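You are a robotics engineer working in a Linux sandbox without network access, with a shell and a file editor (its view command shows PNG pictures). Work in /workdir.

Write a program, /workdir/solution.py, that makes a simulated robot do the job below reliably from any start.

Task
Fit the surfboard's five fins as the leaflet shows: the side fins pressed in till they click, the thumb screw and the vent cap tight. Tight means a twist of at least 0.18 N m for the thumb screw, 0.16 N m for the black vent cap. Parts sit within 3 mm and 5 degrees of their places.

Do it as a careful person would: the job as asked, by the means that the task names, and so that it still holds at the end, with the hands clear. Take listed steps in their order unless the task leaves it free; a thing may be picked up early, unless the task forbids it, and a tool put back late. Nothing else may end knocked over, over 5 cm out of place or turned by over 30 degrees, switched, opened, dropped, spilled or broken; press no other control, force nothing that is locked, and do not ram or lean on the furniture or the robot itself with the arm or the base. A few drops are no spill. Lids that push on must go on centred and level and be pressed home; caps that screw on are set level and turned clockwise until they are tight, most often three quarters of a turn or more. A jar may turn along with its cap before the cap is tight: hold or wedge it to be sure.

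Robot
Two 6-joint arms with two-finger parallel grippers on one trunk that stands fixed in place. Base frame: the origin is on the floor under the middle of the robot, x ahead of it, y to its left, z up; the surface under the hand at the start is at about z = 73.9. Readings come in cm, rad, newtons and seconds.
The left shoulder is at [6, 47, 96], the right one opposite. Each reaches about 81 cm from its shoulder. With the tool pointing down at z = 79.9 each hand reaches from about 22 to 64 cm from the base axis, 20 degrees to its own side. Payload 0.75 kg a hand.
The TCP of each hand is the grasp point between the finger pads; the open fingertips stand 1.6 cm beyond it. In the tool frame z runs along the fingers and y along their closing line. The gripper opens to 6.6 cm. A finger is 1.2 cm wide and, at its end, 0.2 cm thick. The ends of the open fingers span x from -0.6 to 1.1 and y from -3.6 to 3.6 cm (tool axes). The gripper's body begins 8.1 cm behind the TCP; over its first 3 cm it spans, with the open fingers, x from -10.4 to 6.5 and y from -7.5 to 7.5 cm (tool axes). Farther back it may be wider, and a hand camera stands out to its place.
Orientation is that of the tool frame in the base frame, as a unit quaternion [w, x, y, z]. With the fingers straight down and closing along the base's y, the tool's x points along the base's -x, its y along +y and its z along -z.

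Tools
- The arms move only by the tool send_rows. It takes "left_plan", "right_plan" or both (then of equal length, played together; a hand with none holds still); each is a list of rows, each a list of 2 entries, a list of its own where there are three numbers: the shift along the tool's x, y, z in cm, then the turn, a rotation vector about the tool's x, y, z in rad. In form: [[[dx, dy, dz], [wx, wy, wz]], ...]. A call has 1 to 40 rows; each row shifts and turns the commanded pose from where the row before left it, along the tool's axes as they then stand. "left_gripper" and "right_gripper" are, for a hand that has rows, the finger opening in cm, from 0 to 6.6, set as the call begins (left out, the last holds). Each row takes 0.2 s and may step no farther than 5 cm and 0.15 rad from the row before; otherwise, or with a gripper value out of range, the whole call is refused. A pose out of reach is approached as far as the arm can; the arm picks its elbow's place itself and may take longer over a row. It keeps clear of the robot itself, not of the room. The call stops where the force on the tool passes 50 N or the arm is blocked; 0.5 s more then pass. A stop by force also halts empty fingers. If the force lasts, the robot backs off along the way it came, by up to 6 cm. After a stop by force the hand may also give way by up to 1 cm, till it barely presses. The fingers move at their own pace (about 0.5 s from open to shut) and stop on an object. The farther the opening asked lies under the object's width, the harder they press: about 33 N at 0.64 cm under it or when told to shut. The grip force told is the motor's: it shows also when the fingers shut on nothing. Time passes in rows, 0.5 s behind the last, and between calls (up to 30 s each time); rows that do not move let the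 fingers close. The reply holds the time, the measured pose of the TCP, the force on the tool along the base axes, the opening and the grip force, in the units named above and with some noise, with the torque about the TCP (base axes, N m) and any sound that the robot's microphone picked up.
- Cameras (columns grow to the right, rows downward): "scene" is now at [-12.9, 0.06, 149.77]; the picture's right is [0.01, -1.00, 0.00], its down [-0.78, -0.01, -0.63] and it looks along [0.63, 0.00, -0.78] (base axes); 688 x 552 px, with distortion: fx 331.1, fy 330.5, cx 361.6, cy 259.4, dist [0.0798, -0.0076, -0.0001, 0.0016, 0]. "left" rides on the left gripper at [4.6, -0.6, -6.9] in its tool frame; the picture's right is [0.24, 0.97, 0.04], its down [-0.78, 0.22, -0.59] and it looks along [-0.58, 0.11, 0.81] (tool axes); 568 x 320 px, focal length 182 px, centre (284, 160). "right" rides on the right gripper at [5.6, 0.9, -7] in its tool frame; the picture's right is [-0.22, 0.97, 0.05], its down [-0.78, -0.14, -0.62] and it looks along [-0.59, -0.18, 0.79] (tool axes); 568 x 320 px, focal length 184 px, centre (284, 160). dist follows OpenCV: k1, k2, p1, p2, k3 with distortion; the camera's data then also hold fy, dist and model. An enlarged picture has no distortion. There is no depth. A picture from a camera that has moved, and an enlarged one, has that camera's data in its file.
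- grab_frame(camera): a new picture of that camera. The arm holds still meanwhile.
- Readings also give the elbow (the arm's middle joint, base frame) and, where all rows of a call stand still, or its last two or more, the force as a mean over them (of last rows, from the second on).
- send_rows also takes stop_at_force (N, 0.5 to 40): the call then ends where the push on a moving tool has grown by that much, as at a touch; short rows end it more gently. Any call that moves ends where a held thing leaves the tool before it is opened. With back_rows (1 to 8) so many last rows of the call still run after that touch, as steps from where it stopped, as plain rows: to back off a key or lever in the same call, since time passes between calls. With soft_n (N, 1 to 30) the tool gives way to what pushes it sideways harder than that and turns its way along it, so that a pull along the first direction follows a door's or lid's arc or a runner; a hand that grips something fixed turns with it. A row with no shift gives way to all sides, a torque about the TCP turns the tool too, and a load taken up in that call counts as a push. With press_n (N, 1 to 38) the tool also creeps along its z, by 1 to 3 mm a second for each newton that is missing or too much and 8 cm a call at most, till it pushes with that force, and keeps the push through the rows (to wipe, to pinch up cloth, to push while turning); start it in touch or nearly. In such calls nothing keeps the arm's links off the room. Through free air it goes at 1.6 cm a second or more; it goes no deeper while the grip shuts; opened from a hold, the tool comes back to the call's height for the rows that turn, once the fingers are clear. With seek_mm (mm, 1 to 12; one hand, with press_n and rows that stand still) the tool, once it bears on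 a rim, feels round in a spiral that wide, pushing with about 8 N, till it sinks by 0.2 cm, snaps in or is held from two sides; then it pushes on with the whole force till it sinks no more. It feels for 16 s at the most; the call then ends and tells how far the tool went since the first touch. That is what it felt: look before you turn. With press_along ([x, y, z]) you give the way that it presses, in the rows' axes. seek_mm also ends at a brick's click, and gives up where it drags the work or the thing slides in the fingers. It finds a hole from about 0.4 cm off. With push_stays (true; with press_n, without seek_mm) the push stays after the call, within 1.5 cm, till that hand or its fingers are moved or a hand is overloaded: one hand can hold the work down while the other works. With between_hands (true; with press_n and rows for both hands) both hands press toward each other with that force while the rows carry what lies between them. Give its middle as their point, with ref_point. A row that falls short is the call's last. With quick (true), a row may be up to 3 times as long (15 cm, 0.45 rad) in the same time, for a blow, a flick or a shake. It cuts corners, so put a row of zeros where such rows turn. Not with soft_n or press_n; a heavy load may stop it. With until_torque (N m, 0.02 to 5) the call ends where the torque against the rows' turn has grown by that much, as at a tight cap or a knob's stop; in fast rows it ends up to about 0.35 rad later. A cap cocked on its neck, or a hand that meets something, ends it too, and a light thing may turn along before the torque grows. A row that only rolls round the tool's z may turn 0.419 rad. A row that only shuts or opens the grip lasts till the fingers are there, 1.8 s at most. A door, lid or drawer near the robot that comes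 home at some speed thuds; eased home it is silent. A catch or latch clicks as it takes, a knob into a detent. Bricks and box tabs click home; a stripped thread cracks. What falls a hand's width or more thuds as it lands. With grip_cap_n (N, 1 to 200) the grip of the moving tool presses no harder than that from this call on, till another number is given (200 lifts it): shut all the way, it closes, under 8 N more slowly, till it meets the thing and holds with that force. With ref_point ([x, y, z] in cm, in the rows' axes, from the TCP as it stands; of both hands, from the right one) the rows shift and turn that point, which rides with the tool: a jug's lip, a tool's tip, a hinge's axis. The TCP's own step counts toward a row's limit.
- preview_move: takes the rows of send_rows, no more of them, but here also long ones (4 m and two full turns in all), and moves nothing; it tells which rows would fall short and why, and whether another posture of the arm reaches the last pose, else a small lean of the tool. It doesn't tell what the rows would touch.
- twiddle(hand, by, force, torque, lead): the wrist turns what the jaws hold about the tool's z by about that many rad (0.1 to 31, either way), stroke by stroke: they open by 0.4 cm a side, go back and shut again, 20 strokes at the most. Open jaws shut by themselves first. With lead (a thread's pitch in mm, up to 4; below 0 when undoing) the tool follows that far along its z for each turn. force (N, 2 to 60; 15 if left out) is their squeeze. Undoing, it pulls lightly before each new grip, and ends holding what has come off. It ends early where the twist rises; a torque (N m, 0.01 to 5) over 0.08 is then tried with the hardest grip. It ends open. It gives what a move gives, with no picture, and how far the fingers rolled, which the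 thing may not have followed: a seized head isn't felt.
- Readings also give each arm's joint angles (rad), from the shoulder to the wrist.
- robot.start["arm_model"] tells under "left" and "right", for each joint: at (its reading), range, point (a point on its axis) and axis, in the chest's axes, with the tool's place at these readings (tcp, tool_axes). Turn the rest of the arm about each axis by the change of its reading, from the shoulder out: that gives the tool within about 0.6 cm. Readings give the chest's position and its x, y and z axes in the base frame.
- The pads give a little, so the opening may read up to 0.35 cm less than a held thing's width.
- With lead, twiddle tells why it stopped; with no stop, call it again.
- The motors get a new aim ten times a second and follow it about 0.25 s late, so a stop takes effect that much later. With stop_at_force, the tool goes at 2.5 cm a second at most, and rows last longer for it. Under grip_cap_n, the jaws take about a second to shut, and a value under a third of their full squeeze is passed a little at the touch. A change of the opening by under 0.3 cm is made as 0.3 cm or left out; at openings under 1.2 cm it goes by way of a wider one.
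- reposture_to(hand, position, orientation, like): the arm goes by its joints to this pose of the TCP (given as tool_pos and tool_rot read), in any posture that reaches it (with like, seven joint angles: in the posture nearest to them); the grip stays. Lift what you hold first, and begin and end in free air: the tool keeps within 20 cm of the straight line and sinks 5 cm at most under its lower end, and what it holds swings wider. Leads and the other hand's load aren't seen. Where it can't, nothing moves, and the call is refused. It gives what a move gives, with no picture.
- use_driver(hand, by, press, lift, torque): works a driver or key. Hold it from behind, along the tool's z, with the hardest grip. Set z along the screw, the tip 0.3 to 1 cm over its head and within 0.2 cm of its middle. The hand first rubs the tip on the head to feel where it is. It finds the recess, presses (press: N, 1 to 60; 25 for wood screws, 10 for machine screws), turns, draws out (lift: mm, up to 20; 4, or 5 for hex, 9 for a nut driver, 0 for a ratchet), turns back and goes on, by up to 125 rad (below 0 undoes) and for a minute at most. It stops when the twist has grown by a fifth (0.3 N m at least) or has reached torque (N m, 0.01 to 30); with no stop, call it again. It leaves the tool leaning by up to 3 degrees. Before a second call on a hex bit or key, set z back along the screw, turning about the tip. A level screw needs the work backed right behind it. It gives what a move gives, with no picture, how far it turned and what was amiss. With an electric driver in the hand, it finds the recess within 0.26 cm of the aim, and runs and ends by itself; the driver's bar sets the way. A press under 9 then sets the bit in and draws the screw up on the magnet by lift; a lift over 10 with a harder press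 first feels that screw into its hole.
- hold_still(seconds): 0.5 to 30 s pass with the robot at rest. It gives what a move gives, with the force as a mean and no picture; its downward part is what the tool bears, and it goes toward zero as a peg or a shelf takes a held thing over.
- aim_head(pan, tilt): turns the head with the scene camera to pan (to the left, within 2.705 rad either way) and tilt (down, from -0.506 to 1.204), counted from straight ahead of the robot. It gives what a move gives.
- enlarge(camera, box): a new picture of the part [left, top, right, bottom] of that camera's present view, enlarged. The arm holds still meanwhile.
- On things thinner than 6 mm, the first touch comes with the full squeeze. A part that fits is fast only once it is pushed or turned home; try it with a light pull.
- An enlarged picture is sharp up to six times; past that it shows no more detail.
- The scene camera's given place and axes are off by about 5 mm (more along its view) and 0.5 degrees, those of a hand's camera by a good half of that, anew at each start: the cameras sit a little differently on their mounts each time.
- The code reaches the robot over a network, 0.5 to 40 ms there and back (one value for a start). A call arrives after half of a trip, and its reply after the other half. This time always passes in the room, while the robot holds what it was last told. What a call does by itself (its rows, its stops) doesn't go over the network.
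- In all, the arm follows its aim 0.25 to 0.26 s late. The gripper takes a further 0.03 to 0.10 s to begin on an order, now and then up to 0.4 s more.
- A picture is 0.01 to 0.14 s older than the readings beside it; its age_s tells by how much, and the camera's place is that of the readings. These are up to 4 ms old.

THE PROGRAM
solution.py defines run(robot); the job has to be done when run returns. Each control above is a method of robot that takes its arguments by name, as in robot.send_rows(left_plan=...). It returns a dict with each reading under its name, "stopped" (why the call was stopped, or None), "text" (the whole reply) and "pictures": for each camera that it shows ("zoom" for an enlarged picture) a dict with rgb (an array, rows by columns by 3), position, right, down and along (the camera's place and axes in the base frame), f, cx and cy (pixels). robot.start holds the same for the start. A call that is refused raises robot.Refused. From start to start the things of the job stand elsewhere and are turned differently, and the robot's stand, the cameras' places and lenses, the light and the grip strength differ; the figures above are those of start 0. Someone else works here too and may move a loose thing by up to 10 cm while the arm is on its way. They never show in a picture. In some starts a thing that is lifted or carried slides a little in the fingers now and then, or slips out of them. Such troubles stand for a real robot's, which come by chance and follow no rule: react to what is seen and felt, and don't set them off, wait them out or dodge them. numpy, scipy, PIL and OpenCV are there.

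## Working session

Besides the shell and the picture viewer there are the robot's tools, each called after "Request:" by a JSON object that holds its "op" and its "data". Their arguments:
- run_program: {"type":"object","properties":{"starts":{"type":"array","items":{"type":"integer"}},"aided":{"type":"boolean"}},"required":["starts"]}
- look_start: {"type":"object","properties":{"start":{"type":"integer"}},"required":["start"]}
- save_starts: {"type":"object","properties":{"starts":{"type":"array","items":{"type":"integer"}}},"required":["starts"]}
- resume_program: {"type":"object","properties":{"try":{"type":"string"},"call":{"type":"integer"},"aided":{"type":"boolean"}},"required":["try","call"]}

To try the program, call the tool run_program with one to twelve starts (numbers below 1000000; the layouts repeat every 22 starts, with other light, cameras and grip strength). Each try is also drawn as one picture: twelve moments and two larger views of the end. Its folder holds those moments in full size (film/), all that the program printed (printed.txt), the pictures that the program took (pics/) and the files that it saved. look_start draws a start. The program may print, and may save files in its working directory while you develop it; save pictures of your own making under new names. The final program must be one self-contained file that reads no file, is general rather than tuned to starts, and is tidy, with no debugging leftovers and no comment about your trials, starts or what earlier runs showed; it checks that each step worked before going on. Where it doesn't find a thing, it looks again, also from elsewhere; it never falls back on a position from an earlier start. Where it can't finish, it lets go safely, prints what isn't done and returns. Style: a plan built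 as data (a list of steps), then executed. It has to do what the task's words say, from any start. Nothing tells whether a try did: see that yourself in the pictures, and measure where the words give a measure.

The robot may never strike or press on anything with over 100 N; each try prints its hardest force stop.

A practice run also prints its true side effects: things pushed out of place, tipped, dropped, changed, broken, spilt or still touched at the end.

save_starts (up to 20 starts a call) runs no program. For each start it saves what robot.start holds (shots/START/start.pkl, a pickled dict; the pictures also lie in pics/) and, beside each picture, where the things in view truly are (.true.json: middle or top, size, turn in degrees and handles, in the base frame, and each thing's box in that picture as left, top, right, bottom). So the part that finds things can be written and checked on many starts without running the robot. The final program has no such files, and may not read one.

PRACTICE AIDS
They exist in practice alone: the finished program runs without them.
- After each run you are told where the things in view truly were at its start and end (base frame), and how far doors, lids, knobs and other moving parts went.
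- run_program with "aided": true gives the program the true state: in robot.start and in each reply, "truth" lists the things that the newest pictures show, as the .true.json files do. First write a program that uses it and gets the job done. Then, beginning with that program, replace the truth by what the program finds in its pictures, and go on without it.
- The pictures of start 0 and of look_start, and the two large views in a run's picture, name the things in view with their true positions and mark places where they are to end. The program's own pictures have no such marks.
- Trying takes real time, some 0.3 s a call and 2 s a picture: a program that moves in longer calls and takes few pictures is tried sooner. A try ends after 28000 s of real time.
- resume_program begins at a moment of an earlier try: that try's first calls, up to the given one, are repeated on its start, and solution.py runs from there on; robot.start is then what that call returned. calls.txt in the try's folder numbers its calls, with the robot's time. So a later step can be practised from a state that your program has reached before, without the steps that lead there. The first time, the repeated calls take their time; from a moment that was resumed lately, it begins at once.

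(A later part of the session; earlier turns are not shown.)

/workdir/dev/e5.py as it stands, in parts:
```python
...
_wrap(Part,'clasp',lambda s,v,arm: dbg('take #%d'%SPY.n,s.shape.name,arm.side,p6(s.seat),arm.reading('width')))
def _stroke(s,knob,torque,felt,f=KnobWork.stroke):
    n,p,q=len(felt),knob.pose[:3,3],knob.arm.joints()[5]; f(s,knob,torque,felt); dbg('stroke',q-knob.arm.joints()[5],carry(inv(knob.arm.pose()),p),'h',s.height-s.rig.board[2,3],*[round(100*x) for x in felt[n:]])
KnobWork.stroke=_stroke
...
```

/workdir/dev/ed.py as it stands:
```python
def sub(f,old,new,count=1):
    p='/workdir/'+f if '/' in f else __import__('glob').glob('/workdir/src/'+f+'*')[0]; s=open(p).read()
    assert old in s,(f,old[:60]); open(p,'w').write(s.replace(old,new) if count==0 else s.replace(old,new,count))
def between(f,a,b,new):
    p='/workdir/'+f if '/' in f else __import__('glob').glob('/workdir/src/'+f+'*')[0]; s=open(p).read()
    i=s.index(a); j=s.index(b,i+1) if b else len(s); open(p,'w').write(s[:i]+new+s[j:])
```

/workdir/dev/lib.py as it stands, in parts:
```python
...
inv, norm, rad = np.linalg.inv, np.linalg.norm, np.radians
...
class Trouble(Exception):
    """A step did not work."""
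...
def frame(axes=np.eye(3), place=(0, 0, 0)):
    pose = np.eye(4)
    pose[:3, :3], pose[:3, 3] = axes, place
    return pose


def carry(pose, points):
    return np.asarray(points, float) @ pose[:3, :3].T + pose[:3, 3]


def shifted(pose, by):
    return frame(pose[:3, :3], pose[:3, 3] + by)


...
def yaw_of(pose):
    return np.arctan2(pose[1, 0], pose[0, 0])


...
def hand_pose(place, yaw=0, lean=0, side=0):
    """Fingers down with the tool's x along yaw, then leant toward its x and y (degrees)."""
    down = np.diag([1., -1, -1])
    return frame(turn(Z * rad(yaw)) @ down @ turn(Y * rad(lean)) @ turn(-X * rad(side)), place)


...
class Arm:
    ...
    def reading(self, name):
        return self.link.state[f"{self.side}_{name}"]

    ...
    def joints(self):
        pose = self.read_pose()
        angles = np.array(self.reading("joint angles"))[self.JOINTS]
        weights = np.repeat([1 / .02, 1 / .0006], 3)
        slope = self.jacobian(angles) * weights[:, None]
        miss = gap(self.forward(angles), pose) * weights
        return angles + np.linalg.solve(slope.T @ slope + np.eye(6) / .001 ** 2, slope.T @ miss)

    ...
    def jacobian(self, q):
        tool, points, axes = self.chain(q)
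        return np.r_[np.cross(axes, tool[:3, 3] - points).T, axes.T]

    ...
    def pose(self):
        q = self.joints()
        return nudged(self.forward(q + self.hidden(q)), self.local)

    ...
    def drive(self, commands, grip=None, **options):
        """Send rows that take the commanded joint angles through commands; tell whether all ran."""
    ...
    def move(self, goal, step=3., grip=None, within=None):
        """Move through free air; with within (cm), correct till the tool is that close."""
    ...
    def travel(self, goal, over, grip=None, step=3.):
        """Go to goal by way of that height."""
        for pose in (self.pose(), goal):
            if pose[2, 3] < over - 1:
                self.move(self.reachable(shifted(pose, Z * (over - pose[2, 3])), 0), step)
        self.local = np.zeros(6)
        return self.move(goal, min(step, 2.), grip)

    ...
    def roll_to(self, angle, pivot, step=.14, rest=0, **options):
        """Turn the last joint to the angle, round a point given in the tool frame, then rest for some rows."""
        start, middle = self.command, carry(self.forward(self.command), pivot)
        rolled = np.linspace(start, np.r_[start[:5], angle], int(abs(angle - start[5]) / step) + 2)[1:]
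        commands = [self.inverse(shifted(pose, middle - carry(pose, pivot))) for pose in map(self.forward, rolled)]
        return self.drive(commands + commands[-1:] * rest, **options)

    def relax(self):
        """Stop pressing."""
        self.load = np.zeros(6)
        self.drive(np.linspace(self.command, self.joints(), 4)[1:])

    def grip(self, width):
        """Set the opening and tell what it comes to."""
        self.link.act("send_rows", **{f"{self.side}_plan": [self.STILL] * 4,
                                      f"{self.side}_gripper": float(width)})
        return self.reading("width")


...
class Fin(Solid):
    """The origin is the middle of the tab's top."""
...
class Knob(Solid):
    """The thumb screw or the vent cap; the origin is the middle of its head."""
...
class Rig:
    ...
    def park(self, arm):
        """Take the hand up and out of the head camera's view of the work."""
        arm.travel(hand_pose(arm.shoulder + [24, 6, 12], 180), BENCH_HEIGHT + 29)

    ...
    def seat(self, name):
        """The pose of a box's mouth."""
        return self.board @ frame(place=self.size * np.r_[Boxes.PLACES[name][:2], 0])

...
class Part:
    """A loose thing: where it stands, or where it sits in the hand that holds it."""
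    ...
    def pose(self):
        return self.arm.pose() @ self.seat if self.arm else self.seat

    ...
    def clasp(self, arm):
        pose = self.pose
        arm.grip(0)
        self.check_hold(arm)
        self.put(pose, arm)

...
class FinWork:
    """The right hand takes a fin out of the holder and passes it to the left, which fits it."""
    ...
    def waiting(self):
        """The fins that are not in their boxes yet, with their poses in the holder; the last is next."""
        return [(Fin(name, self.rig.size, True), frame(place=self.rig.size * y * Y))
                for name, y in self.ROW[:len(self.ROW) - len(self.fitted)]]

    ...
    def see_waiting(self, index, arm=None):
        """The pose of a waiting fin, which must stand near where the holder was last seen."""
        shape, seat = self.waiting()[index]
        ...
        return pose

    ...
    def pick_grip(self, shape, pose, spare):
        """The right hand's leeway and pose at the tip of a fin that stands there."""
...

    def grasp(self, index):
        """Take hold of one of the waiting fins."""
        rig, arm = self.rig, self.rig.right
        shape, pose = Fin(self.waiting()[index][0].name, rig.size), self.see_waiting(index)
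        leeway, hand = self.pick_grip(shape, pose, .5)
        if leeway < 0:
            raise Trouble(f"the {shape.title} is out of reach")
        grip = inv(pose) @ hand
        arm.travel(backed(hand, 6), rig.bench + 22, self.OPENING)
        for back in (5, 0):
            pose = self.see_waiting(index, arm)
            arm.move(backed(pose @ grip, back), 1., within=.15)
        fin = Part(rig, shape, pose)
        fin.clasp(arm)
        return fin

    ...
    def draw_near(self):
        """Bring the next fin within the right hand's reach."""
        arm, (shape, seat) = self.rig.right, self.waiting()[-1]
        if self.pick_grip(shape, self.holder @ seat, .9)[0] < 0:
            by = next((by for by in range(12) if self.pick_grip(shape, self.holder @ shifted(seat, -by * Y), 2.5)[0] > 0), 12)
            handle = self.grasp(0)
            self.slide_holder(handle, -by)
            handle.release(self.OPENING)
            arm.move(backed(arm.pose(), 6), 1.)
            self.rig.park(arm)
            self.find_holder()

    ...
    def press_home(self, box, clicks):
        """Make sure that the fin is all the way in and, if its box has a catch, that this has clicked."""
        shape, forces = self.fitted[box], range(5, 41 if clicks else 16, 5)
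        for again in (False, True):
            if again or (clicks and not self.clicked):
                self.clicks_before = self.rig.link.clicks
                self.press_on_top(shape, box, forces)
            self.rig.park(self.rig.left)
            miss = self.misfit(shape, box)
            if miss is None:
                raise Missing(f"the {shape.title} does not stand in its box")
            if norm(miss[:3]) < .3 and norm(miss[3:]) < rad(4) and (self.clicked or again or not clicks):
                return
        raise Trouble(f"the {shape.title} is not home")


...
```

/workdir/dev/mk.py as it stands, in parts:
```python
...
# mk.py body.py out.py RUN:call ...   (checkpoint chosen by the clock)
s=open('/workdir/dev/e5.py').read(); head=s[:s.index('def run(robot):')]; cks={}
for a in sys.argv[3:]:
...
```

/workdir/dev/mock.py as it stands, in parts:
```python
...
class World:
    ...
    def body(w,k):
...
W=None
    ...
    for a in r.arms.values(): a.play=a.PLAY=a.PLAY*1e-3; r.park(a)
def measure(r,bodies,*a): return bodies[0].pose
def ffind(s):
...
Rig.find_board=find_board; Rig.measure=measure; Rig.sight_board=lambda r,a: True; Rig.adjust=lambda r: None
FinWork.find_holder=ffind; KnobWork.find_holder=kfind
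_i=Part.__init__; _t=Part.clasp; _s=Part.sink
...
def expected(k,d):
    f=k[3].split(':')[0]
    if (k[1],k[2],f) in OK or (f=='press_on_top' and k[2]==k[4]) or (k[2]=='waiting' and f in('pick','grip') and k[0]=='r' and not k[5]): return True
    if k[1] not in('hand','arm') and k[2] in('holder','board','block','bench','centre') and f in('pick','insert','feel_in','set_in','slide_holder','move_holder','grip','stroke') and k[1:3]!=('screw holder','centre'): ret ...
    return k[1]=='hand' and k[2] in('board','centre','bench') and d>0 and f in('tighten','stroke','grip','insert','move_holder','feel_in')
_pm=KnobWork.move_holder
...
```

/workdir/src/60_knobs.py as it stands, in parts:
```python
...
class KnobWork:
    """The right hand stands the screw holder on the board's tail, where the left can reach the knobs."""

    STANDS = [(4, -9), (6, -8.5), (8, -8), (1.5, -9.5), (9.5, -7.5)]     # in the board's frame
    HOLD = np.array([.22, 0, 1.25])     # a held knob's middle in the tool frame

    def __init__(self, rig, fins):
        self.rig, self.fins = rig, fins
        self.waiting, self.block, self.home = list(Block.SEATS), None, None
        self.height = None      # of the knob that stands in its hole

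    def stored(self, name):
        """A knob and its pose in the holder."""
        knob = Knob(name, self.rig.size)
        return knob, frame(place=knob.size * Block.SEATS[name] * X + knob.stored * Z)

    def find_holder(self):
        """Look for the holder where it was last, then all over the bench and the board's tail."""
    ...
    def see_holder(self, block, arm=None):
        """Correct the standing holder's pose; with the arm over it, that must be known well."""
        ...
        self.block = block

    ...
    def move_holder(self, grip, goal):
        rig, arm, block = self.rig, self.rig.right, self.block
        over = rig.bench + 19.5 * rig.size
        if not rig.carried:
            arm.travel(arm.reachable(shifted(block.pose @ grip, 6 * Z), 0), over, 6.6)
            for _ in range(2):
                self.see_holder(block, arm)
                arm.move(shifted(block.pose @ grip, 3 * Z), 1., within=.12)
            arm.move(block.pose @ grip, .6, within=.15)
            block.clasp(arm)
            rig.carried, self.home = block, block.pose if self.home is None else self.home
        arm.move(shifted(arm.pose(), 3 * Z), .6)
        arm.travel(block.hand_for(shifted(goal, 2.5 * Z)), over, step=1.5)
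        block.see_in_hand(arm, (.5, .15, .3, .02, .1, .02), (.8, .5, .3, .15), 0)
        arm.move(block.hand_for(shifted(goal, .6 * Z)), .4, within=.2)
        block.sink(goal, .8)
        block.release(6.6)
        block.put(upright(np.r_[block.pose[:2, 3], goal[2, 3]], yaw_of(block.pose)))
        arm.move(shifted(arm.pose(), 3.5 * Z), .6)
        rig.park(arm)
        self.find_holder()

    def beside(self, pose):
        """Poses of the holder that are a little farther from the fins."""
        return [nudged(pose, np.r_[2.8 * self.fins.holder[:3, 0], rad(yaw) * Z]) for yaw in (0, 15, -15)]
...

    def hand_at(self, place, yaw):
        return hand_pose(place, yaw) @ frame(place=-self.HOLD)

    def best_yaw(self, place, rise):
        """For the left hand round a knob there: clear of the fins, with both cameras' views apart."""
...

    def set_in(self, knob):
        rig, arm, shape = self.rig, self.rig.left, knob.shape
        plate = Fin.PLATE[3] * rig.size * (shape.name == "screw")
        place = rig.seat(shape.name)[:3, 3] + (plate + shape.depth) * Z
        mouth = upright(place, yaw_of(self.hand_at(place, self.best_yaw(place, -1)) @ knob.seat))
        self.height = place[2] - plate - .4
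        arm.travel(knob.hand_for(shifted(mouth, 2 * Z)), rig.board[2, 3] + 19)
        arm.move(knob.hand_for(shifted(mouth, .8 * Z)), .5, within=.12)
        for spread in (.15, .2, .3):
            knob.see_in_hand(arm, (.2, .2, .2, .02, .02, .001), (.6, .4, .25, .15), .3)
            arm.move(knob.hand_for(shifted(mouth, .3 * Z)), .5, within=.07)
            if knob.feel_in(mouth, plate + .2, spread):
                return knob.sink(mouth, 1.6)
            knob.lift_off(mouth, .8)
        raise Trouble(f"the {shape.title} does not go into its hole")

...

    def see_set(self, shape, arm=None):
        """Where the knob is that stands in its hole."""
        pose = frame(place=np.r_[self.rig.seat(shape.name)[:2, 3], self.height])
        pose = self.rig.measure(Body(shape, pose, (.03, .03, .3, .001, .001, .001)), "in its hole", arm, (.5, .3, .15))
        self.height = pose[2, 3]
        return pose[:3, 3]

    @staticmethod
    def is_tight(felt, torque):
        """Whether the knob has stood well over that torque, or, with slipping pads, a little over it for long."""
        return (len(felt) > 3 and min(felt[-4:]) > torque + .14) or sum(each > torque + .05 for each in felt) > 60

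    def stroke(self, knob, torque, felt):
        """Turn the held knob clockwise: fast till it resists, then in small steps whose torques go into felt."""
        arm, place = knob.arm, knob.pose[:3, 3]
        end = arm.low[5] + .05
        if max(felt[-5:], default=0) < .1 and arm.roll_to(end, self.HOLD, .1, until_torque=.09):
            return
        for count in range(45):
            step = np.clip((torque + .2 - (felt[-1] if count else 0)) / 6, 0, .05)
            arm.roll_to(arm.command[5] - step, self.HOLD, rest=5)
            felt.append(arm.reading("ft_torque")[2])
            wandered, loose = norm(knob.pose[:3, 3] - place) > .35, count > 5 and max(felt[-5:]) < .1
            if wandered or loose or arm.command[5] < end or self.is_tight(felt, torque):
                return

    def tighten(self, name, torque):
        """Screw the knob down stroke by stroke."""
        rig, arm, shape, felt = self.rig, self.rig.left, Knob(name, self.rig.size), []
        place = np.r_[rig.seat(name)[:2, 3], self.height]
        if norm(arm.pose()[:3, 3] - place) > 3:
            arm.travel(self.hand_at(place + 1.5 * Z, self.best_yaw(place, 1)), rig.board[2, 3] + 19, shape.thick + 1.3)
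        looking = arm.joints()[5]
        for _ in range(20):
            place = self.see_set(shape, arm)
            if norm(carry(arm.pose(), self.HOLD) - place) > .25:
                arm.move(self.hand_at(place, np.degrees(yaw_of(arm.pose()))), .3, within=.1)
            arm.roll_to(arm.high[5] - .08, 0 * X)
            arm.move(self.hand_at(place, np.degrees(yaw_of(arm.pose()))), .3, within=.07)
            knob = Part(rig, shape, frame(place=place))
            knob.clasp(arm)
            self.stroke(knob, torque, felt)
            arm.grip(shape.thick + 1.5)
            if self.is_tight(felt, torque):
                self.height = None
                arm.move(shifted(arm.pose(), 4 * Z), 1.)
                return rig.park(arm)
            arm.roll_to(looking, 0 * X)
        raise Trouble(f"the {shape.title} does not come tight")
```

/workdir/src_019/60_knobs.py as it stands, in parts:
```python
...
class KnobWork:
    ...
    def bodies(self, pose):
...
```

```bash
cd /workdir/dev && python - <<'E'
from ed import *
between('20','    def relax(self):','    def grip(self, width):','''    def relax(self, force=0):
        """Stop pressing, all but that force downward."""
        q, self.load = self.joints(), np.zeros(6)
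        self.drive(np.linspace(self.command, q - force / 100 * self.jacobian(q)[2] / self.STIFFNESS, 4)[1:])

''')
sub('50','''        arm, (shape, seat) = self.rig.right, self.waiting()[-1]
        if self.pick_grip(shape, self.holder @ seat, .9)[0] < 0:
            by = next((by for by in range(12) if self.pick_grip(shape, self.holder @ shifted(seat, -by * Y), 2.5)[0] > 0), 12)
''','''        arm, (shape, _), pose = self.rig.right, self.waiting()[-1], self.see_waiting(-1)
        if self.pick_grip(shape, pose, .9)[0] < 0:
            nearer = (by for by in range(12) if self.pick_grip(shape, shifted(pose, -by * pose[:3, 1]), 2.5)[0] > 0)
            by = next(nearer, 12)
''')
sub('50','self.pick_grip(shape, pose, .5)','self.pick_grip(shape, pose, .4)')
sub('50','range(5, 41 if clicks else 16, 5)','range(5, 36 if clicks else 16, 5)')
sub('60','''        rig.park(arm)
        self.find_holder()

    def beside''','''        rig.park(arm)
        with contextlib.suppress(Missing):
            self.see_holder(block)

    def beside''')
sub('60','''    def hand_at(self, place, yaw):
        return hand_pose(place, yaw) @ frame(place=-self.HOLD)
''','''    @staticmethod
    def hand_at(place, yaw, hold=HOLD):
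        return hand_pose(place, yaw) @ frame(place=-hold)
''')
between('60','    @staticmethod\n    def is_tight',None,'''    @staticmethod
    def is_loose(felt):
        return max(felt[-5:], default=0) < .1

    def is_tight(self, felt, torque):
        return any(len(felt) >= count and np.mean(felt[-count:]) > torque + margin for count, margin in self.PROOFS)

    def stroke(self, knob, hold, torque, felt):
        """Turn the held knob clockwise: fast till it resists, then in small steps whose torques go into felt."""
        arm, end = knob.arm, knob.arm.low[5] + .05
        arm.relax(2 * self.is_loose(felt))
        if self.is_loose(felt) and arm.roll_to(end, hold, .1, until_torque=.09):
            return
        place, step = knob.pose[:3, 3], .04
        for count in range(60):
            arm.roll_to(arm.command[5] - step, hold, rest=5)
            felt.append(arm.reading("ft_torque")[2])
            step = np.clip((min(max(felt[-12:]) + .07, torque + .26) - felt[-1]) / 6, 0, .04)
            wandered, loose = norm(knob.pose[:3, 3] - place) > .25, count > 5 and self.is_loose(felt)
            if wandered or loose or arm.command[5] < end or self.is_tight(felt, torque):
                return

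    def tighten(self, name, torque):
        """Screw the knob down stroke by stroke; once it resists, grip it as deep as the fingertips allow."""
        rig, arm, shape, felt = self.rig, self.rig.left, Knob(name, self.rig.size), []
        place = np.r_[rig.seat(name)[:2, 3], self.height]
        if norm(arm.pose()[:3, 3] - place) > 3:
            arm.travel(self.hand_at(place + 1.5 * Z, self.best_yaw(place, 1)), rig.board[2, 3] + 19, shape.thick + 1.3)
        looking = arm.joints()[5]
        for _ in range(40):
            place, hold = self.see_set(shape, arm), self.HOLD
            if not self.is_loose(felt):
                hold = np.r_[hold[:2], np.clip(1.88 + self.rim_of(name)[2] - place[2], .7, hold[2])]
            if norm(carry(arm.pose(), hold) - place) > .25:
                arm.move(self.hand_at(place, np.degrees(yaw_of(arm.pose())), hold), .3, within=.1)
            arm.roll_to(arm.high[5] - .08, 0 * X)
            arm.move(self.hand_at(place, np.degrees(yaw_of(arm.pose())), hold), .3, within=.07)
            knob = Part(rig, shape, frame(place=place))
            knob.clasp(arm)
            self.stroke(knob, hold, torque, felt)
            arm.grip(shape.thick + 1.5)
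            if self.is_tight(felt, torque):
                self.height = None
                arm.move(shifted(arm.pose(), 4 * Z), 1.)
                return rig.park(arm)
            arm.roll_to(looking, 0 * X)
        raise Trouble(f"the {shape.title} does not come tight")

''')
sub('60','''    HOLD = np.array([.22, 0, 1.25])     # a held knob's middle in the tool frame
''','''    HOLD = np.array([.22, 0, 1.25])     # a held knob's middle in the tool frame
    # A knob follows a twist slowly. It is tight once it has borne, for so many steps, that much more than is asked.
    PROOFS = [(50, .16), (120, .09), (200, .05), (400, 0)]
''')
sub('60','''        plate = Fin.PLATE[3] * rig.size * (shape.name == "screw")
        place = rig.seat(shape.name)[:3, 3] + (plate + shape.depth) * Z
''','''        place = self.rim_of(shape.name) + shape.depth * Z
        plate = self.rim_of(shape.name)[2] - rig.board[2, 3]
''')
sub('60','''    def set_in(self, knob):''','''    def rim_of(self, name):
        """The top of a knob's hole; the thumb screw's leads through the red fin's plate."""
        return self.rig.seat(name)[:3, 3] + Fin.PLATE[3] * self.rig.size * (name == "screw") * Z

    def set_in(self, knob):''')
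sub('dev/mock.py','def measure(r,bodies,*a): return bodies[0].pose','def measure(r,body,*a): return body.pose')
E
tail -c 300 ../src/60_knobs.py; head -c 200 ../src/70_plan.py | cat -A | head -4
```

```text
ip(shape.thick + 1.5)
            if self.is_tight(felt, torque):
                self.height = None
                arm.move(shifted(arm.pose(), 4 * Z), 1.)
                return rig.park(arm)
            arm.roll_to(looking, 0 * X)
        raise Trouble(f"the {shape.title} does not come tight")

# ---------------------------------------------------------------- the job$
$
ATTEMPTS = 4$
$
```

```bash
cd /workdir && echo >> src/60_knobs.py && cd dev && python - <<'E'
from ed import *
sub('dev/e5.py','def _stroke(s,knob,torque,felt,','def _stroke(s,knob,hold,torque,felt,')
sub('dev/e5.py','f(s,knob,torque,felt)','f(s,knob,hold,torque,felt)')
sub('dev/mock.py','FinWork.find_holder=ffind;','''def see_set(s,shape,arm=None):
    s.height=W.board[2,3]+W.size*(1.48 if shape.name=='screw' else .72); return np.r_[s.rig.seat(shape.name)[:2,3],s.height]
def stroke(s,knob,hold,torque,felt): knob.arm.roll_to(knob.arm.low[5]+.05,hold,.1); felt+=[.4]*30
KnobWork.see_set=see_set; KnobWork.stroke=stroke
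FinWork.find_holder=ffind;''')
E
cd .. && dev/build.sh dev/e5.py && cd dev && nproc && (time (echo 0 1 2 3 4 5 6 7 8 9 10 11 12 13 14 15 16 17 18 19 20 21 | xargs -n3 -P8 python mock.py | sort -n | cut -c1-330))
```

```text
2
0 ok 328 x-3 l48 s0>[ 7 -7] x-3 l48 s0>[ 36 -19] l screw centre tighten:1523   0.5; l screw board tighten:1523   0.5; l screw centre tighten:1529   0.5; l screw board tighten:1529   0.5; l screw centre tighten:1519   0.1; l screw board tighten:1519   0.4; l hand board set_in:1459<insert  c 0.4; l vent board tighten:1523   0.1; l
1 ok 326 x-3 l48 s7>[ 9 -7] x-3 l48 s7>[43  0] l screw centre tighten:1523   0.5; l screw board tighten:1523   0.5; l screw centre tighten:1529   0.5; l screw board tighten:1529   0.5; l screw centre tighten:1519   0.1; l screw board tighten:1519   0.4; l hand board set_in:1459<insert  c 0.4; l vent board tighten:1523   0.1; l v
2 ok 330 x-3 l48 s7>[ 6 -8] x-3 l48 s7>[ 44 -11] l screw centre tighten:1523   0.5; l screw board tighten:1523   0.5; l screw centre tighten:1529   0.5; l screw board tighten:1529   0.9; l screw centre tighten:1519   0.1; l screw board tighten:1519   0.4; l hand board set_in:1459<insert  c 0.4; l vent board tighten:1523   0.1; l
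3 ok 323 x-3 l40 s0>[ 6 -9] x-3 l40 s0>[ 40 -15] l screw centre tighten:1523   0.6; l screw board tighten:1523   0.5; l screw centre tighten:1529   0.6; l screw board tighten:1529   0.6; l screw centre tighten:1519   0.1; l screw board tighten:1519   0.4; l hand board set_in:1459<insert  c 0.6; l vent board tighten:1523   0.1; l
4 ok 337 x-1 l30 s0>[10 -8] x-1 l30 s0>[44 -3] l screw centre tighten:1523   0.6; l screw board tighten:1523   0.5; l screw centre tighten:1529   0.6; l screw board tighten:1529   0.6; l screw centre tighten:1519   0.1; l screw board tighten:1519   0.4; l hand board set_in:1459<insert  c 0.6; l vent board tighten:1523   0.1; l v
5 ok 330 x-1 l48 s0>[ 8 -8] x-1 l48 s0>[ 43 -15] l screw centre tighten:1523   0.5; l screw board tighten:1523   0.5; l screw centre tighten:1529   0.5; l screw board tighten:1529   0.9; l screw centre tighten:1519   0.1; l screw board tighten:1519   0.4; l hand board set_in:1459<insert  c 0.5; l vent board tighten:1523   0.1; l
6 ok 325 x-1 l40 s0>[  4 -10] x-1 l40 s0>[43  4] l screw centre tighten:1523   0.6; l screw board tighten:1523   0.6; l screw centre tighten:1529   0.6; l screw board tighten:1529   0.7; l screw centre tighten:1518   0.2; l screw board tighten:1518   0.4; l screw centre tighten:1519   0.1; l screw board tighten:1519   0.4; l han
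7 ok 327 x-1 l40 s0>[ 8 -8] x-1 l40 s0>[39  0] l screw centre tighten:1523   0.6; l screw board tighten:1523   0.5; l screw centre tighten:1529   0.6; l screw board tighten:1529   0.6; l screw centre tighten:1519   0.1; l screw board tighten:1519   0.4; l hand board set_in:1459<insert  c 0.5; l vent board tighten:1523   0.1; l v
8 ok 325 x-1 l30 s0>[10 -8] x-1 l30 s0>[45 -4] l screw centre tighten:1523   0.6; l screw board tighten:1523   0.5; l screw centre tighten:1529   0.6; l screw board tighten:1529   0.7; l screw centre tighten:1519   0.1; l screw board tighten:1519   0.4; l hand board set_in:1459<insert  c 0.6; l vent board tighten:1523   0.1; l v
9 ok 327 x-1 l48 s0>[ 6 -8] x-1 l48 s0>[45  0] l screw centre tighten:1523   0.6; l screw board tighten:1523   0.5; l screw centre tighten:1529   0.6; l screw board tighten:1529   0.6; l screw centre tighten:1519   0.1; l screw board tighten:1519   0.4; l hand board set_in:1459<insert  c 0.5; l vent board tighten:1523   0.1; l v
10 ok 339 x-1 l40 s0>[ 8 -8] x-1 l40 s0>[46 -6] l screw centre tighten:1523   0.6; l screw board tighten:1523   0.5; l screw centre tighten:1529   0.6; l screw board tighten:1529   0.7; l screw centre tighten:1518   0.2; l screw board tighten:1518   0.4; l screw centre tighten:1519   0.1; l screw board tighten:1519   0.4; l hand
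11 ok 324 x-1 l40 s0>[ 8 -8] x-1 l40 s0>[41  1] l screw centre tighten:1523   0.5; l screw board tighten:1523   0.5; l screw centre tighten:1529   0.5; l screw board tighten:1529   0.6; l screw centre tighten:1519   0.1; l screw board tighten:1519   0.4; l hand board set_in:1459<insert  c 0.5; l vent board tighten:1523   0.1; l 
12 ok 345 x1 l-10 s0>[46 -1] x-3 l40 s-7>[ 9 -7] x-3 l40 s-7>[46 -1] l screw centre tighten:1523   0.5; l screw board tighten:1523   0.5; l screw centre tighten:1529   0.5; l screw board tighten:1529   0.9; l screw centre tighten:1519   0.1; l screw board tighten:1519   0.4; l hand board set_in:1459<insert  c 0.5; l vent board t
13 ok 326 x-3 l40 s0>[ 6 -8] x-3 l40 s0>[37 -5] l screw centre tighten:1523   0.5; l screw board tighten:1523   0.5; l screw centre tighten:1529   0.5; l screw board tighten:1529   0.5; l screw centre tighten:1519   0.1; l screw board tighten:1519   0.4; l hand board set_in:1459<insert  c 0.4; l vent board tighten:1523   0.1; l 
14 ok 338 x-2 l20 s0>[ 9 -7] x-2 l20 s0>[41 -5] l screw centre tighten:1523   0.5; l screw board tighten:1523   0.5; l screw centre tighten:1529   0.5; l screw board tighten:1529   0.6; l screw centre tighten:1519   0.1; l screw board tighten:1519   0.4; l hand board set_in:1459<insert  c 0.5; l vent board tighten:1523   0.1; l 
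15 ok 324 x-1 l40 s-7>[ 6 -8] x-1 l40 s-7>[42 -7] l screw centre tighten:1523   0.5; l screw board tighten:1523   0.5; l screw centre tighten:1529   0.5; l screw board tighten:1529   0.9; l screw centre tighten:1519   0.1; l screw board tighten:1519   0.4; l hand board set_in:1459<insert  c 0.5; l vent board tighten:1523   0.1; 
16 ok 328 x-1 l48 s0>[ 6 -8] x-1 l48 s0>[ 44 -16] l screw centre tighten:1523   0.5; l screw board tighten:1523   0.5; l screw centre tighten:1529   0.5; l screw board tighten:1529   0.6; l screw centre tighten:1519   0.1; l screw board tighten:1519   0.4; l hand board set_in:1459<insert  c 0.5; l vent board tighten:1523   0.1; 
17 ok 325 x-1 l40 s0>[ 8 -8] x-1 l40 s0>[40 -4] l screw centre tighten:1523   0.5; l screw board tighten:1523   0.5; l screw centre tighten:1529   0.5; l screw board tighten:1529   0.6; l screw centre tighten:1519   0.1; l screw board tighten:1519   0.4; l hand board set_in:1459<insert  c 0.5; l vent board tighten:1523   0.1; l 
18 ok 341 x-1 l40 s-7>[ 6 -9] x-1 l40 s-7>[ 40 -16] l screw centre tighten:1523   0.6; l screw board tighten:1523   0.6; l screw centre tighten:1529   0.6; l screw board tighten:1529   0.7; l screw centre tighten:1518   0.2; l screw board tighten:1518   0.4; l screw centre tighten:1519   0.1; l screw board tighten:1519   0.4; l 
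19 ok 346 x1 l-10 s0>[ 44 -12] x-5 l48 s0>[ 4 -9] x-5 l48 s0>[ 44 -12] l screw centre tighten:1523   0.5; l screw board tighten:1523   0.5; l screw centre tighten:1529   0.5; l screw board tighten:1529   0.6; l screw centre tighten:1519   0.1; l screw board tighten:1519   0.4; l hand board set_in:1459<insert  c 0.5; l vent board
20 ok 322 x-3 l30 s0>[ 7 -7] x-3 l30 s0>[44 -8] l screw centre tighten:1523   0.5; l screw board tighten:1523   0.5; l screw centre tighten:1529   0.5; l screw board tighten:1529   0.5; l screw centre tighten:1519   0.1; l screw board tighten:1519   0.4; l hand board set_in:1459<insert  c 0.4; l vent board tighten:1523   0.1; l 
21 ok 326 x-1 l48 s0>[ 8 -8] x-1 l48 s0>[36  3] l screw centre tighten:1523   0.5; l screw board tighten:1523   0.5; l screw centre tighten:1529   0.5; l screw board tighten:1529   0.6; l screw centre tighten:1519   0.1; l screw board tighten:1519   0.4; l hand board set_in:1459<insert  c 0.5; l vent board tighten:1523   0.1; l 
real	1m42.963s
user	3m22.458s
sys	0m0.710s
```

```bash
cd /workdir/dev && python - <<'E'
from ed import *
sub('dev/mock.py','felt+=[.4]*30','felt+=[.4]*30; knob.arm=None')
sub('dev/mock.py',"return k[1]=='hand' and k[2] in('board','centre','bench') and d>0 and f in(","return k[1]=='hand' and k[2] in('board','bench') and d>0 and f in('set_in',")
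E
echo 0 3 6 7 11 15 | xargs -n3 -P2 python mock.py | sort -n | cut -c1-330
```

```text
0 ok 328 x-3 l48 s0>[ 7 -7] x-3 l48 s0>[ 36 -19] l hand centre tighten:1519   0.2; l hand centre grip:345<clasp   0.2; l hand centre tighten:1523   0.2; l screw centre tighten:1523   0.5; l screw board tighten:1523   0.8; l hand centre grip:345<tighten   0.3; l hand centre tighten:1529   0.6; l vent board tighten:1523   0.1
3 ok 323 x-3 l40 s0>[ 6 -9] x-3 l40 s0>[ 40 -15] l hand centre tighten:1518   0.7; l hand centre tighten:1519   0.2; l hand centre grip:345<clasp   0.2; l hand centre tighten:1523   0.2; l screw centre tighten:1523   0.6; l screw board tighten:1523   0.9; l hand centre grip:345<tighten   0.3; l hand centre tighten:1529   0.7; l 
6 ok 325 x-1 l40 s0>[  4 -10] x-1 l40 s0>[43  4] l hand centre tighten:1518   0.3; l hand centre tighten:1519   0.2; l hand centre grip:345<clasp   0.2; l hand centre tighten:1523   0.2; l screw centre tighten:1523   0.6; l screw board tighten:1523   1.0; l hand centre grip:345<tighten   0.2; l hand centre tighten:1529   0.7; l 
7 ok 327 x-1 l40 s0>[ 8 -8] x-1 l40 s0>[39  0] l hand centre tighten:1518   0.7; l hand centre tighten:1519   0.3; l hand centre grip:345<clasp   0.2; l hand centre tighten:1523   0.2; l screw centre tighten:1523   0.6; l screw board tighten:1523   0.9; l hand centre grip:345<tighten   0.2; l hand centre tighten:1529   0.7; l ve
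11 ok 324 x-1 l40 s0>[ 8 -8] x-1 l40 s0>[41  1] l hand centre tighten:1518   0.7; l hand centre tighten:1519   0.2; l hand centre grip:345<clasp   0.2; l hand centre tighten:1523   0.2; l screw centre tighten:1523   0.5; l screw board tighten:1523   0.9; l hand centre grip:345<tighten   0.3; l hand centre tighten:1529   0.7; l v
15 ok 324 x-1 l40 s-7>[ 6 -8] x-1 l40 s-7>[42 -7] l hand centre tighten:1519   0.2; l hand centre grip:345<clasp   0.2; l hand centre tighten:1523   0.2; l screw centre tighten:1523   0.5; l screw board tighten:1523   0.9; l hand centre grip:345<tighten   0.3; l hand centre tighten:1529   0.7; l vent board tighten:1523   0.1
```

Request:
{"op": "run_program", "data": {"starts": [5,11,12,25,26,28,30,32,35,37,38,39], "aided": true}}

```text
start 5: the program ran to its end; ended at 1421 s after 912 calls; force stops 0; side effects: none; picture: runs/033_start5/film.png
truly, at the start (base frame, cm): red centre fin middle [61.9, -7.4, 81.6], turned -106.0 degrees; orange fin middle [38.6, -2.9, 80.6], turned -107.0 degrees; orange fin middle [44.2, -4.5, 80.6], turned -106.0 degrees; yellow fin middle [49.8, -5.8, 79.3], turned -106.0 degrees; yellow fin middle [55.3, -7.4, 79.3], turned -106.0 degrees; thumb screw middle [36.0, -23.2, 75.9], turned 149.0 degrees; black vent cap middle [41.5, -25.2, 75.9], turned -148.0 degrees; screw holder middle [38.8, -24.2, 74.6], turned -110.0 degrees; fin holder middle [50.1, -4.9, 74.7], turned -106.0 degrees
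truly, at the end (base frame, cm): red centre fin middle [49.8, 20.5, 87.7], turned -85.0 degrees; orange fin middle [34.2, 34.1, 86.8], turned -85.0 degrees; orange fin middle [63.0, 36.4, 86.8], turned -85.0 degrees; yellow fin middle [38.8, 22.2, 85.5], turned -85.0 degrees; yellow fin middle [60.4, 23.9, 85.5], turned -85.0 degrees; thumb screw middle [49.1, 29.3, 82.7], turned -33.0 degrees; black vent cap middle [48.0, 42.3, 82.3], turned 139.0 degrees; screw holder middle [39.1, -24.1, 74.6], turned -110.0 degrees; fin holder middle [50.0, -4.9, 74.7], turned -106.0 degrees
DONE

start 11: the program ran to its end; ended at 1634 s after 1100 calls; force stops 0; side effects: none; picture: runs/033_start11/film.png
truly, at the start (base frame, cm): red centre fin middle [57.5, -1.8, 81.7], turned -84.0 degrees; orange fin middle [34.1, -6.3, 80.7], turned -84.0 degrees; orange fin middle [39.9, -5.7, 80.7], turned -84.0 degrees; yellow fin middle [45.6, -4.8, 79.4], turned -82.0 degrees; yellow fin middle [51.4, -4.2, 79.4], turned -84.0 degrees; thumb screw middle [50.2, -23.9, 76.0], turned 44.0 degrees; black vent cap middle [56.0, -23.6, 76.0], turned 67.0 degrees; fin holder middle [45.5, -3.9, 74.7], turned -84.0 degrees; screw holder middle [53.1, -23.8, 74.6], turned -86.0 degrees
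truly, at the end (base frame, cm): red centre fin middle [53.1, 18.2, 87.9], turned -91.0 degrees; orange fin middle [38.9, 33.4, 86.9], turned -91.0 degrees; orange fin middle [68.0, 32.8, 86.9], turned -91.0 degrees; yellow fin middle [42.3, 21.0, 85.6], turned -91.0 degrees; yellow fin middle [64.1, 20.6, 85.6], turned -91.0 degrees; thumb screw middle [53.3, 27.1, 82.8], turned -101.0 degrees; black vent cap middle [53.6, 40.2, 82.4], turned 76.0 degrees; screw holder middle [53.5, -23.7, 74.6], turned -86.0 degrees; fin holder middle [45.6, -3.8, 74.7], turned -85.0 degrees
DONE

start 12: the program ran to its end; ended at 2191 s after 1383 calls; force stops 0; side effects: none; picture: runs/033_start12/film.png
truly, at the start (base frame, cm): red centre fin middle [52.4, -1.6, 81.1], turned -85.0 degrees; orange fin middle [29.3, -5.5, 80.1], turned -85.0 degrees; orange fin middle [35.0, -5.1, 80.1], turned -85.0 degrees; yellow fin middle [40.7, -4.3, 78.9], turned -85.0 degrees; yellow fin middle [46.3, -3.9, 78.9], turned -85.0 degrees; thumb screw middle [45.7, -16.1, 75.6], turned 103.0 degrees; black vent cap middle [51.3, -17.2, 75.6], turned 171.0 degrees; fin holder middle [40.6, -3.4, 74.3], turned -85.0 degrees; screw holder middle [48.5, -16.6, 74.2], turned -101.0 degrees
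truly, at the end (base frame, cm): red centre fin middle [47.4, 27.6, 87.2], turned -86.0 degrees; orange fin middle [32.3, 41.3, 86.3], turned -86.0 degrees; orange fin middle [60.8, 43.1, 86.3], turned -86.0 degrees; yellow fin middle [36.7, 29.5, 85.0], turned -86.0 degrees; yellow fin middle [57.9, 30.8, 85.0], turned -86.0 degrees; thumb screw middle [46.9, 36.3, 82.2], turned 150.0 degrees; black vent cap middle [46.1, 49.1, 81.9], turned -51.0 degrees; screw holder middle [48.3, -19.1, 74.2], turned -85.0 degrees; fin holder middle [40.6, -3.3, 74.3], turned -86.0 degrees
DONE

start 25: the program ran to its end; ended at 1464 s after 937 calls; force stops 0; side effects: none; picture: runs/033_start25/film.png
truly, at the start (base frame, cm): red centre fin middle [59.4, -8.5, 82.2], turned -94.0 degrees; orange fin middle [34.5, -8.8, 81.2], turned -94.0 degrees; orange fin middle [40.6, -9.2, 81.2], turned -94.0 degrees; yellow fin middle [46.6, -9.4, 79.8], turned -94.0 degrees; yellow fin middle [52.7, -9.8, 79.8], turned -94.0 degrees; thumb screw middle [32.6, -23.1, 76.3], turned -63.0 degrees; black vent cap middle [38.5, -24.4, 76.3], turned -124.0 degrees; screw holder middle [35.6, -23.7, 74.9], turned -102.0 degrees; fin holder middle [46.7, -8.4, 75.0], turned -94.0 degrees
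truly, at the end (base frame, cm): red centre fin middle [52.6, 16.1, 88.7], turned -93.0 degrees; orange fin middle [38.3, 32.4, 87.7], turned -93.0 degrees; orange fin middle [68.6, 30.9, 87.7], turned -93.0 degrees; yellow fin middle [41.5, 19.4, 86.3], turned -93.0 degrees; yellow fin middle [64.1, 18.3, 86.3], turned -93.0 degrees; thumb screw middle [53.1, 25.4, 83.4], turned 177.0 degrees; black vent cap middle [53.8, 39.0, 83.0], turned 166.0 degrees; screw holder middle [35.7, -23.6, 74.9], turned -102.0 degrees; fin holder middle [46.7, -8.4, 75.0], turned -94.0 degrees
DONE

start 26: the program ran to its end; ended at 1437 s after 943 calls; force stops 0; side effects: none; picture: runs/033_start26/film.png
truly, at the start (base frame, cm): red centre fin middle [59.9, -1.1, 81.7], turned -70.0 degrees; orange fin middle [37.1, -11.6, 80.7], turned -70.0 degrees; orange fin middle [42.9, -9.5, 80.7], turned -70.0 degrees; yellow fin middle [48.5, -7.2, 79.3], turned -70.0 degrees; yellow fin middle [54.3, -5.1, 79.3], turned -70.0 degrees; thumb screw middle [42.1, -28.6, 75.7], turned -75.0 degrees; black vent cap middle [48.1, -29.6, 75.7], turned 87.0 degrees; screw holder middle [45.1, -29.1, 74.3], turned -100.0 degrees; fin holder middle [48.2, -6.2, 74.4], turned -70.0 degrees
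truly, at the end (base frame, cm): red centre fin middle [50.6, 16.2, 88.2], turned -92.0 degrees; orange fin middle [36.0, 32.4, 87.2], turned -92.0 degrees; orange fin middle [66.5, 31.2, 87.2], turned -92.0 degrees; yellow fin middle [39.3, 19.3, 85.9], turned -93.0 degrees; yellow fin middle [62.1, 18.4, 85.9], turned -92.0 degrees; thumb screw middle [51.0, 25.5, 82.9], turned 27.0 degrees; black vent cap middle [51.5, 39.2, 82.5], turned 81.0 degrees; screw holder middle [45.1, -29.1, 74.3], turned -100.0 degrees; fin holder middle [48.8, -6.2, 74.4], turned -70.0 degrees
DONE

start 28: the program ran to its end; ended at 1564 s after 1049 calls; force stops 0; side effects: none; picture: runs/033_start28/film.png
truly, at the start (base frame, cm): red centre fin middle [61.5, -5.2, 83.9], turned -88.0 degrees; orange fin middle [35.7, -8.4, 82.8], turned -88.0 degrees; orange fin middle [42.1, -8.2, 82.8], turned -88.0 degrees; yellow fin middle [48.4, -7.6, 81.4], turned -88.0 degrees; yellow fin middle [54.7, -7.4, 81.4], turned -88.0 degrees; thumb screw middle [54.7, -26.0, 77.7], turned -73.0 degrees; black vent cap middle [60.6, -28.2, 77.7], turned -154.0 degrees; fin holder middle [48.4, -6.6, 76.4], turned -88.0 degrees; screw holder middle [57.6, -27.1, 76.2], turned -111.0 degrees
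truly, at the end (base frame, cm): red centre fin middle [51.5, 17.6, 90.7], turned -88.0 degrees; orange fin middle [35.2, 33.3, 89.6], turned -88.0 degrees; orange fin middle [66.9, 34.3, 89.6], turned -88.0 degrees; yellow fin middle [39.6, 20.0, 88.2], turned -88.0 degrees; yellow fin middle [63.2, 20.7, 88.2], turned -88.0 degrees; thumb screw middle [51.2, 27.3, 85.1], turned -29.0 degrees; black vent cap middle [50.8, 41.5, 84.7], turned -176.0 degrees; screw holder middle [58.0, -27.0, 76.2], turned -111.0 degrees; fin holder middle [49.4, -6.3, 76.4], turned -88.0 degrees
set the near rear fin in: the orange fin is not to be seen in the holder
set the far front fin in: the orange fin is not to be seen in the holder
set the near front fin in: the orange fin is not to be seen in the holder
DONE

start 30: the program ran to its end; ended at 1465 s after 932 calls; force stops 0; side effects: none; picture: runs/033_start30/film.png
truly, at the start (base frame, cm): red centre fin middle [58.3, -10.2, 82.6], turned -103.0 degrees; orange fin middle [33.2, -6.8, 81.5], turned -103.0 degrees; orange fin middle [39.2, -8.2, 81.5], turned -103.0 degrees; yellow fin middle [45.3, -9.2, 80.1], turned -103.0 degrees; yellow fin middle [51.3, -10.6, 80.1], turned -103.0 degrees; thumb screw middle [39.7, -25.3, 76.5], turned -10.0 degrees; black vent cap middle [45.2, -28.3, 76.5], turned -110.0 degrees; screw holder middle [42.5, -26.8, 75.1], turned -119.0 degrees; fin holder middle [45.5, -8.2, 75.2], turned -103.0 degrees; leaflet middle [74.0, -16.6, 87.8], turned -95.0 degrees
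truly, at the end (base frame, cm): red centre fin middle [50.9, 18.5, 89.2], turned -94.0 degrees; orange fin middle [36.7, 35.4, 88.1], turned -94.0 degrees; orange fin middle [67.5, 33.1, 88.1], turned -94.0 degrees; yellow fin middle [39.6, 22.1, 86.7], turned -94.0 degrees; yellow fin middle [62.6, 20.4, 86.7], turned -94.0 degrees; thumb screw middle [51.6, 27.9, 83.7], turned -79.0 degrees; black vent cap middle [52.6, 41.8, 83.4], turned -19.0 degrees; screw holder middle [42.6, -26.8, 75.1], turned -119.0 degrees; fin holder middle [45.5, -8.2, 75.2], turned -103.0 degrees
DONE

start 32: the program ran to its end; ended at 1633 s after 1078 calls; force stops 0; side effects: none; picture: runs/033_start32/film.png
truly, at the start (base frame, cm): red centre fin middle [60.9, -4.4, 82.4], turned -86.0 degrees; orange fin middle [35.7, -8.2, 81.3], turned -86.0 degrees; orange fin middle [41.9, -7.8, 81.3], turned -86.0 degrees; yellow fin middle [48.1, -7.1, 79.9], turned -86.0 degrees; yellow fin middle [54.3, -6.7, 79.9], turned -86.0 degrees; thumb screw middle [45.0, -27.1, 76.3], turned 153.0 degrees; black vent cap middle [50.5, -30.0, 76.3], turned 155.0 degrees; fin holder middle [48.0, -6.0, 75.0], turned -86.0 degrees; screw holder middle [47.8, -28.5, 74.9], turned -119.0 degrees
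truly, at the end (base frame, cm): red centre fin middle [52.4, 18.3, 89.0], turned -89.0 degrees; orange fin middle [32.6, -8.6, 81.3], turned -87.0 degrees; orange fin middle [67.7, 34.4, 88.0], turned -89.0 degrees; yellow fin middle [40.7, 20.8, 86.6], turned -89.0 degrees; yellow fin middle [64.0, 21.2, 86.6], turned -89.0 degrees; thumb screw middle [52.3, 27.7, 83.6], turned 142.0 degrees; black vent cap middle [52.1, 41.7, 83.2], turned 24.0 degrees; screw holder middle [47.9, -28.5, 74.9], turned -118.0 degrees
set the near front fin in: the orange fin is not to be seen in the holder
set the near front fin in: the orange fin is not to be seen in the holder
set the near front fin in: the orange fin is not to be seen in the holder
set the near front fin in: the orange fin is not to be seen in the holder
GAVE UP set the near front fin in

start 35: the program ran to its end; ended at 185 s after 140 calls; force stops 0; side effects: none; picture: runs/033_start35/film.png
truly, at the start (base frame, cm): red centre fin middle [62.0, -7.9, 81.2], turned -90.0 degrees; orange fin middle [39.2, -10.1, 80.2], turned -90.0 degrees; orange fin middle [44.8, -10.1, 80.2], turned -90.0 degrees; yellow fin middle [50.4, -9.7, 79.0], turned -90.0 degrees; yellow fin middle [56.0, -9.7, 79.0], turned -90.0 degrees; thumb screw middle [46.3, -24.4, 75.7], turned -52.0 degrees; black vent cap middle [51.6, -22.8, 75.7], turned -126.0 degrees; screw holder middle [48.9, -23.6, 74.4], turned -73.0 degrees; fin holder middle [50.4, -8.8, 74.5], turned -90.0 degrees
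truly, at the end (base frame, cm): red centre fin middle [60.8, -10.0, 82.2], turned -89.0 degrees; orange fin middle [37.9, -10.3, 80.2], turned -90.0 degrees; orange fin middle [43.6, -10.2, 80.2], turned -90.0 degrees; yellow fin middle [49.2, -9.9, 79.0], turned -90.0 degrees; yellow fin middle [54.8, -9.9, 79.0], turned -90.0 degrees; thumb screw middle [46.3, -24.4, 75.7], turned -52.0 degrees; black vent cap middle [51.6, -22.8, 75.7], turned -126.0 degrees; screw holder middle [48.9, -23.6, 74.4], turned -73.0 degrees
set the red centre fin in: something has slipped out of the right hand
set the red centre fin in: the red fin is not to be seen in the holder
set the red centre fin in: the red fin is not to be seen in the holder
set the red centre fin in: the red fin is not to be seen in the holder
GAVE UP set the red centre fin in

start 37: the program ran to its end; ended at 1266 s after 784 calls; force stops 0; side effects: none; picture: runs/033_start37/film.png
truly, at the start (base frame, cm): red centre fin middle [62.3, -9.8, 82.3], turned -102.0 degrees; orange fin middle [38.6, -6.8, 81.3], turned -102.0 degrees; orange fin middle [44.3, -8.0, 81.3], turned -102.0 degrees; yellow fin middle [50.1, -9.0, 80.0], turned -102.0 degrees; yellow fin middle [55.7, -10.2, 80.0], turned -102.0 degrees; thumb screw middle [43.0, -26.0, 76.6], turned 43.0 degrees; black vent cap middle [48.3, -23.8, 76.6], turned -30.0 degrees; fin holder middle [50.3, -8.0, 75.4], turned -102.0 degrees; screw holder middle [45.7, -24.9, 75.3], turned -68.0 degrees
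truly, at the end (base frame, cm): red centre fin middle [55.1, 18.5, 88.5], turned -93.0 degrees; orange fin middle [38.7, -6.8, 81.3], turned -102.0 degrees; orange fin middle [44.4, -8.0, 81.3], turned -102.0 degrees; yellow fin middle [50.1, -8.9, 80.0], turned -102.0 degrees; yellow fin middle [62.9, 15.4, 86.6], turned -102.0 degrees; thumb screw middle [55.5, 27.4, 83.4], turned -21.0 degrees; black vent cap middle [56.1, 40.4, 83.1], turned 168.0 degrees; screw holder middle [45.9, -24.8, 75.3], turned -67.0 degrees
set the far rear fin in: something has slipped out of the left hand
set the far rear fin in: the yellow fin is not to be seen in the holder
set the far rear fin in: the yellow fin is not to be seen in the holder
set the far rear fin in: the yellow fin is not to be seen in the holder
GAVE UP set the far rear fin in

start 38: the program ran to its end; ended at 1990 s after 1278 calls; force stops 3, the hardest at 50 N; side effects: none; picture: runs/033_start38/film.png
truly, at the start (base frame, cm): red centre fin middle [55.9, -2.7, 82.8], turned -89.0 degrees; orange fin middle [32.5, -5.3, 81.8], turned -89.0 degrees; orange fin middle [38.3, -5.1, 81.8], turned -89.0 degrees; yellow fin middle [44.0, -4.7, 80.5], turned -89.0 degrees; yellow fin middle [49.7, -4.6, 80.5], turned -89.0 degrees; thumb screw middle [32.6, -27.1, 77.2], turned -162.0 degrees; black vent cap middle [38.0, -29.2, 77.2], turned 168.0 degrees; screw holder middle [35.3, -28.1, 75.9], turned -111.0 degrees; fin holder middle [44.0, -3.7, 76.0], turned -89.0 degrees; leaflet middle [75.1, -31.0, 87.3], turned -106.0 degrees
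truly, at the end (base frame, cm): red centre fin middle [50.8, 16.2, 89.0], turned -90.0 degrees; orange fin middle [32.5, -5.3, 81.8], turned -89.0 degrees; orange fin middle [65.2, 30.9, 88.6], turned -90.0 degrees; yellow fin middle [40.0, 18.7, 86.7], turned -90.0 degrees; yellow fin middle [61.5, 18.7, 86.7], turned -90.0 degrees; thumb screw middle [50.8, 25.0, 83.9], turned -131.0 degrees; black vent cap middle [50.8, 37.9, 83.6], turned -54.0 degrees; screw holder middle [35.6, -28.2, 75.9], turned -111.0 degrees
press the far front fin till it clicks: the left arm has met something
press the far front fin till it clicks: the orange fin is not home
press the far front fin till it clicks: the left arm has met something
press the far front fin till it clicks: the left arm has met something
GAVE UP press the far front fin till it clicks

start 39: the program ran to its end; ended at 1440 s after 910 calls; force stops 0; side effects: none; picture: runs/033_start39/film.png
truly, at the start (base frame, cm): red centre fin middle [54.7, -1.8, 83.1], turned -84.0 degrees; orange fin middle [31.2, -6.4, 82.1], turned -84.0 degrees; orange fin middle [37.0, -5.8, 82.1], turned -84.0 degrees; yellow fin middle [42.8, -4.8, 80.8], turned -84.0 degrees; yellow fin middle [48.6, -4.2, 80.8], turned -84.0 degrees; thumb screw middle [45.0, -22.9, 77.4], turned -148.0 degrees; black vent cap middle [50.8, -21.8, 77.4], turned 152.0 degrees; fin holder middle [42.7, -3.9, 76.1], turned -84.0 degrees; screw holder middle [47.9, -22.3, 76.0], turned -80.0 degrees; leaflet middle [71.5, -13.6, 88.6], turned -96.0 degrees
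truly, at the end (base frame, cm): red centre fin middle [52.0, 18.6, 89.3], turned -90.0 degrees; orange fin middle [37.4, 33.7, 88.3], turned -90.0 degrees; orange fin middle [66.7, 33.5, 88.3], turned -90.0 degrees; yellow fin middle [41.0, 21.3, 87.0], turned -91.0 degrees; yellow fin middle [62.9, 21.2, 87.0], turned -90.0 degrees; thumb screw middle [52.0, 27.6, 84.2], turned -60.0 degrees; black vent cap middle [52.1, 40.7, 83.8], turned 106.0 degrees; screw holder middle [48.0, -22.1, 76.0], turned -79.0 degrees; fin holder middle [42.7, -3.8, 76.1], turned -84.0 degrees
DONE
```

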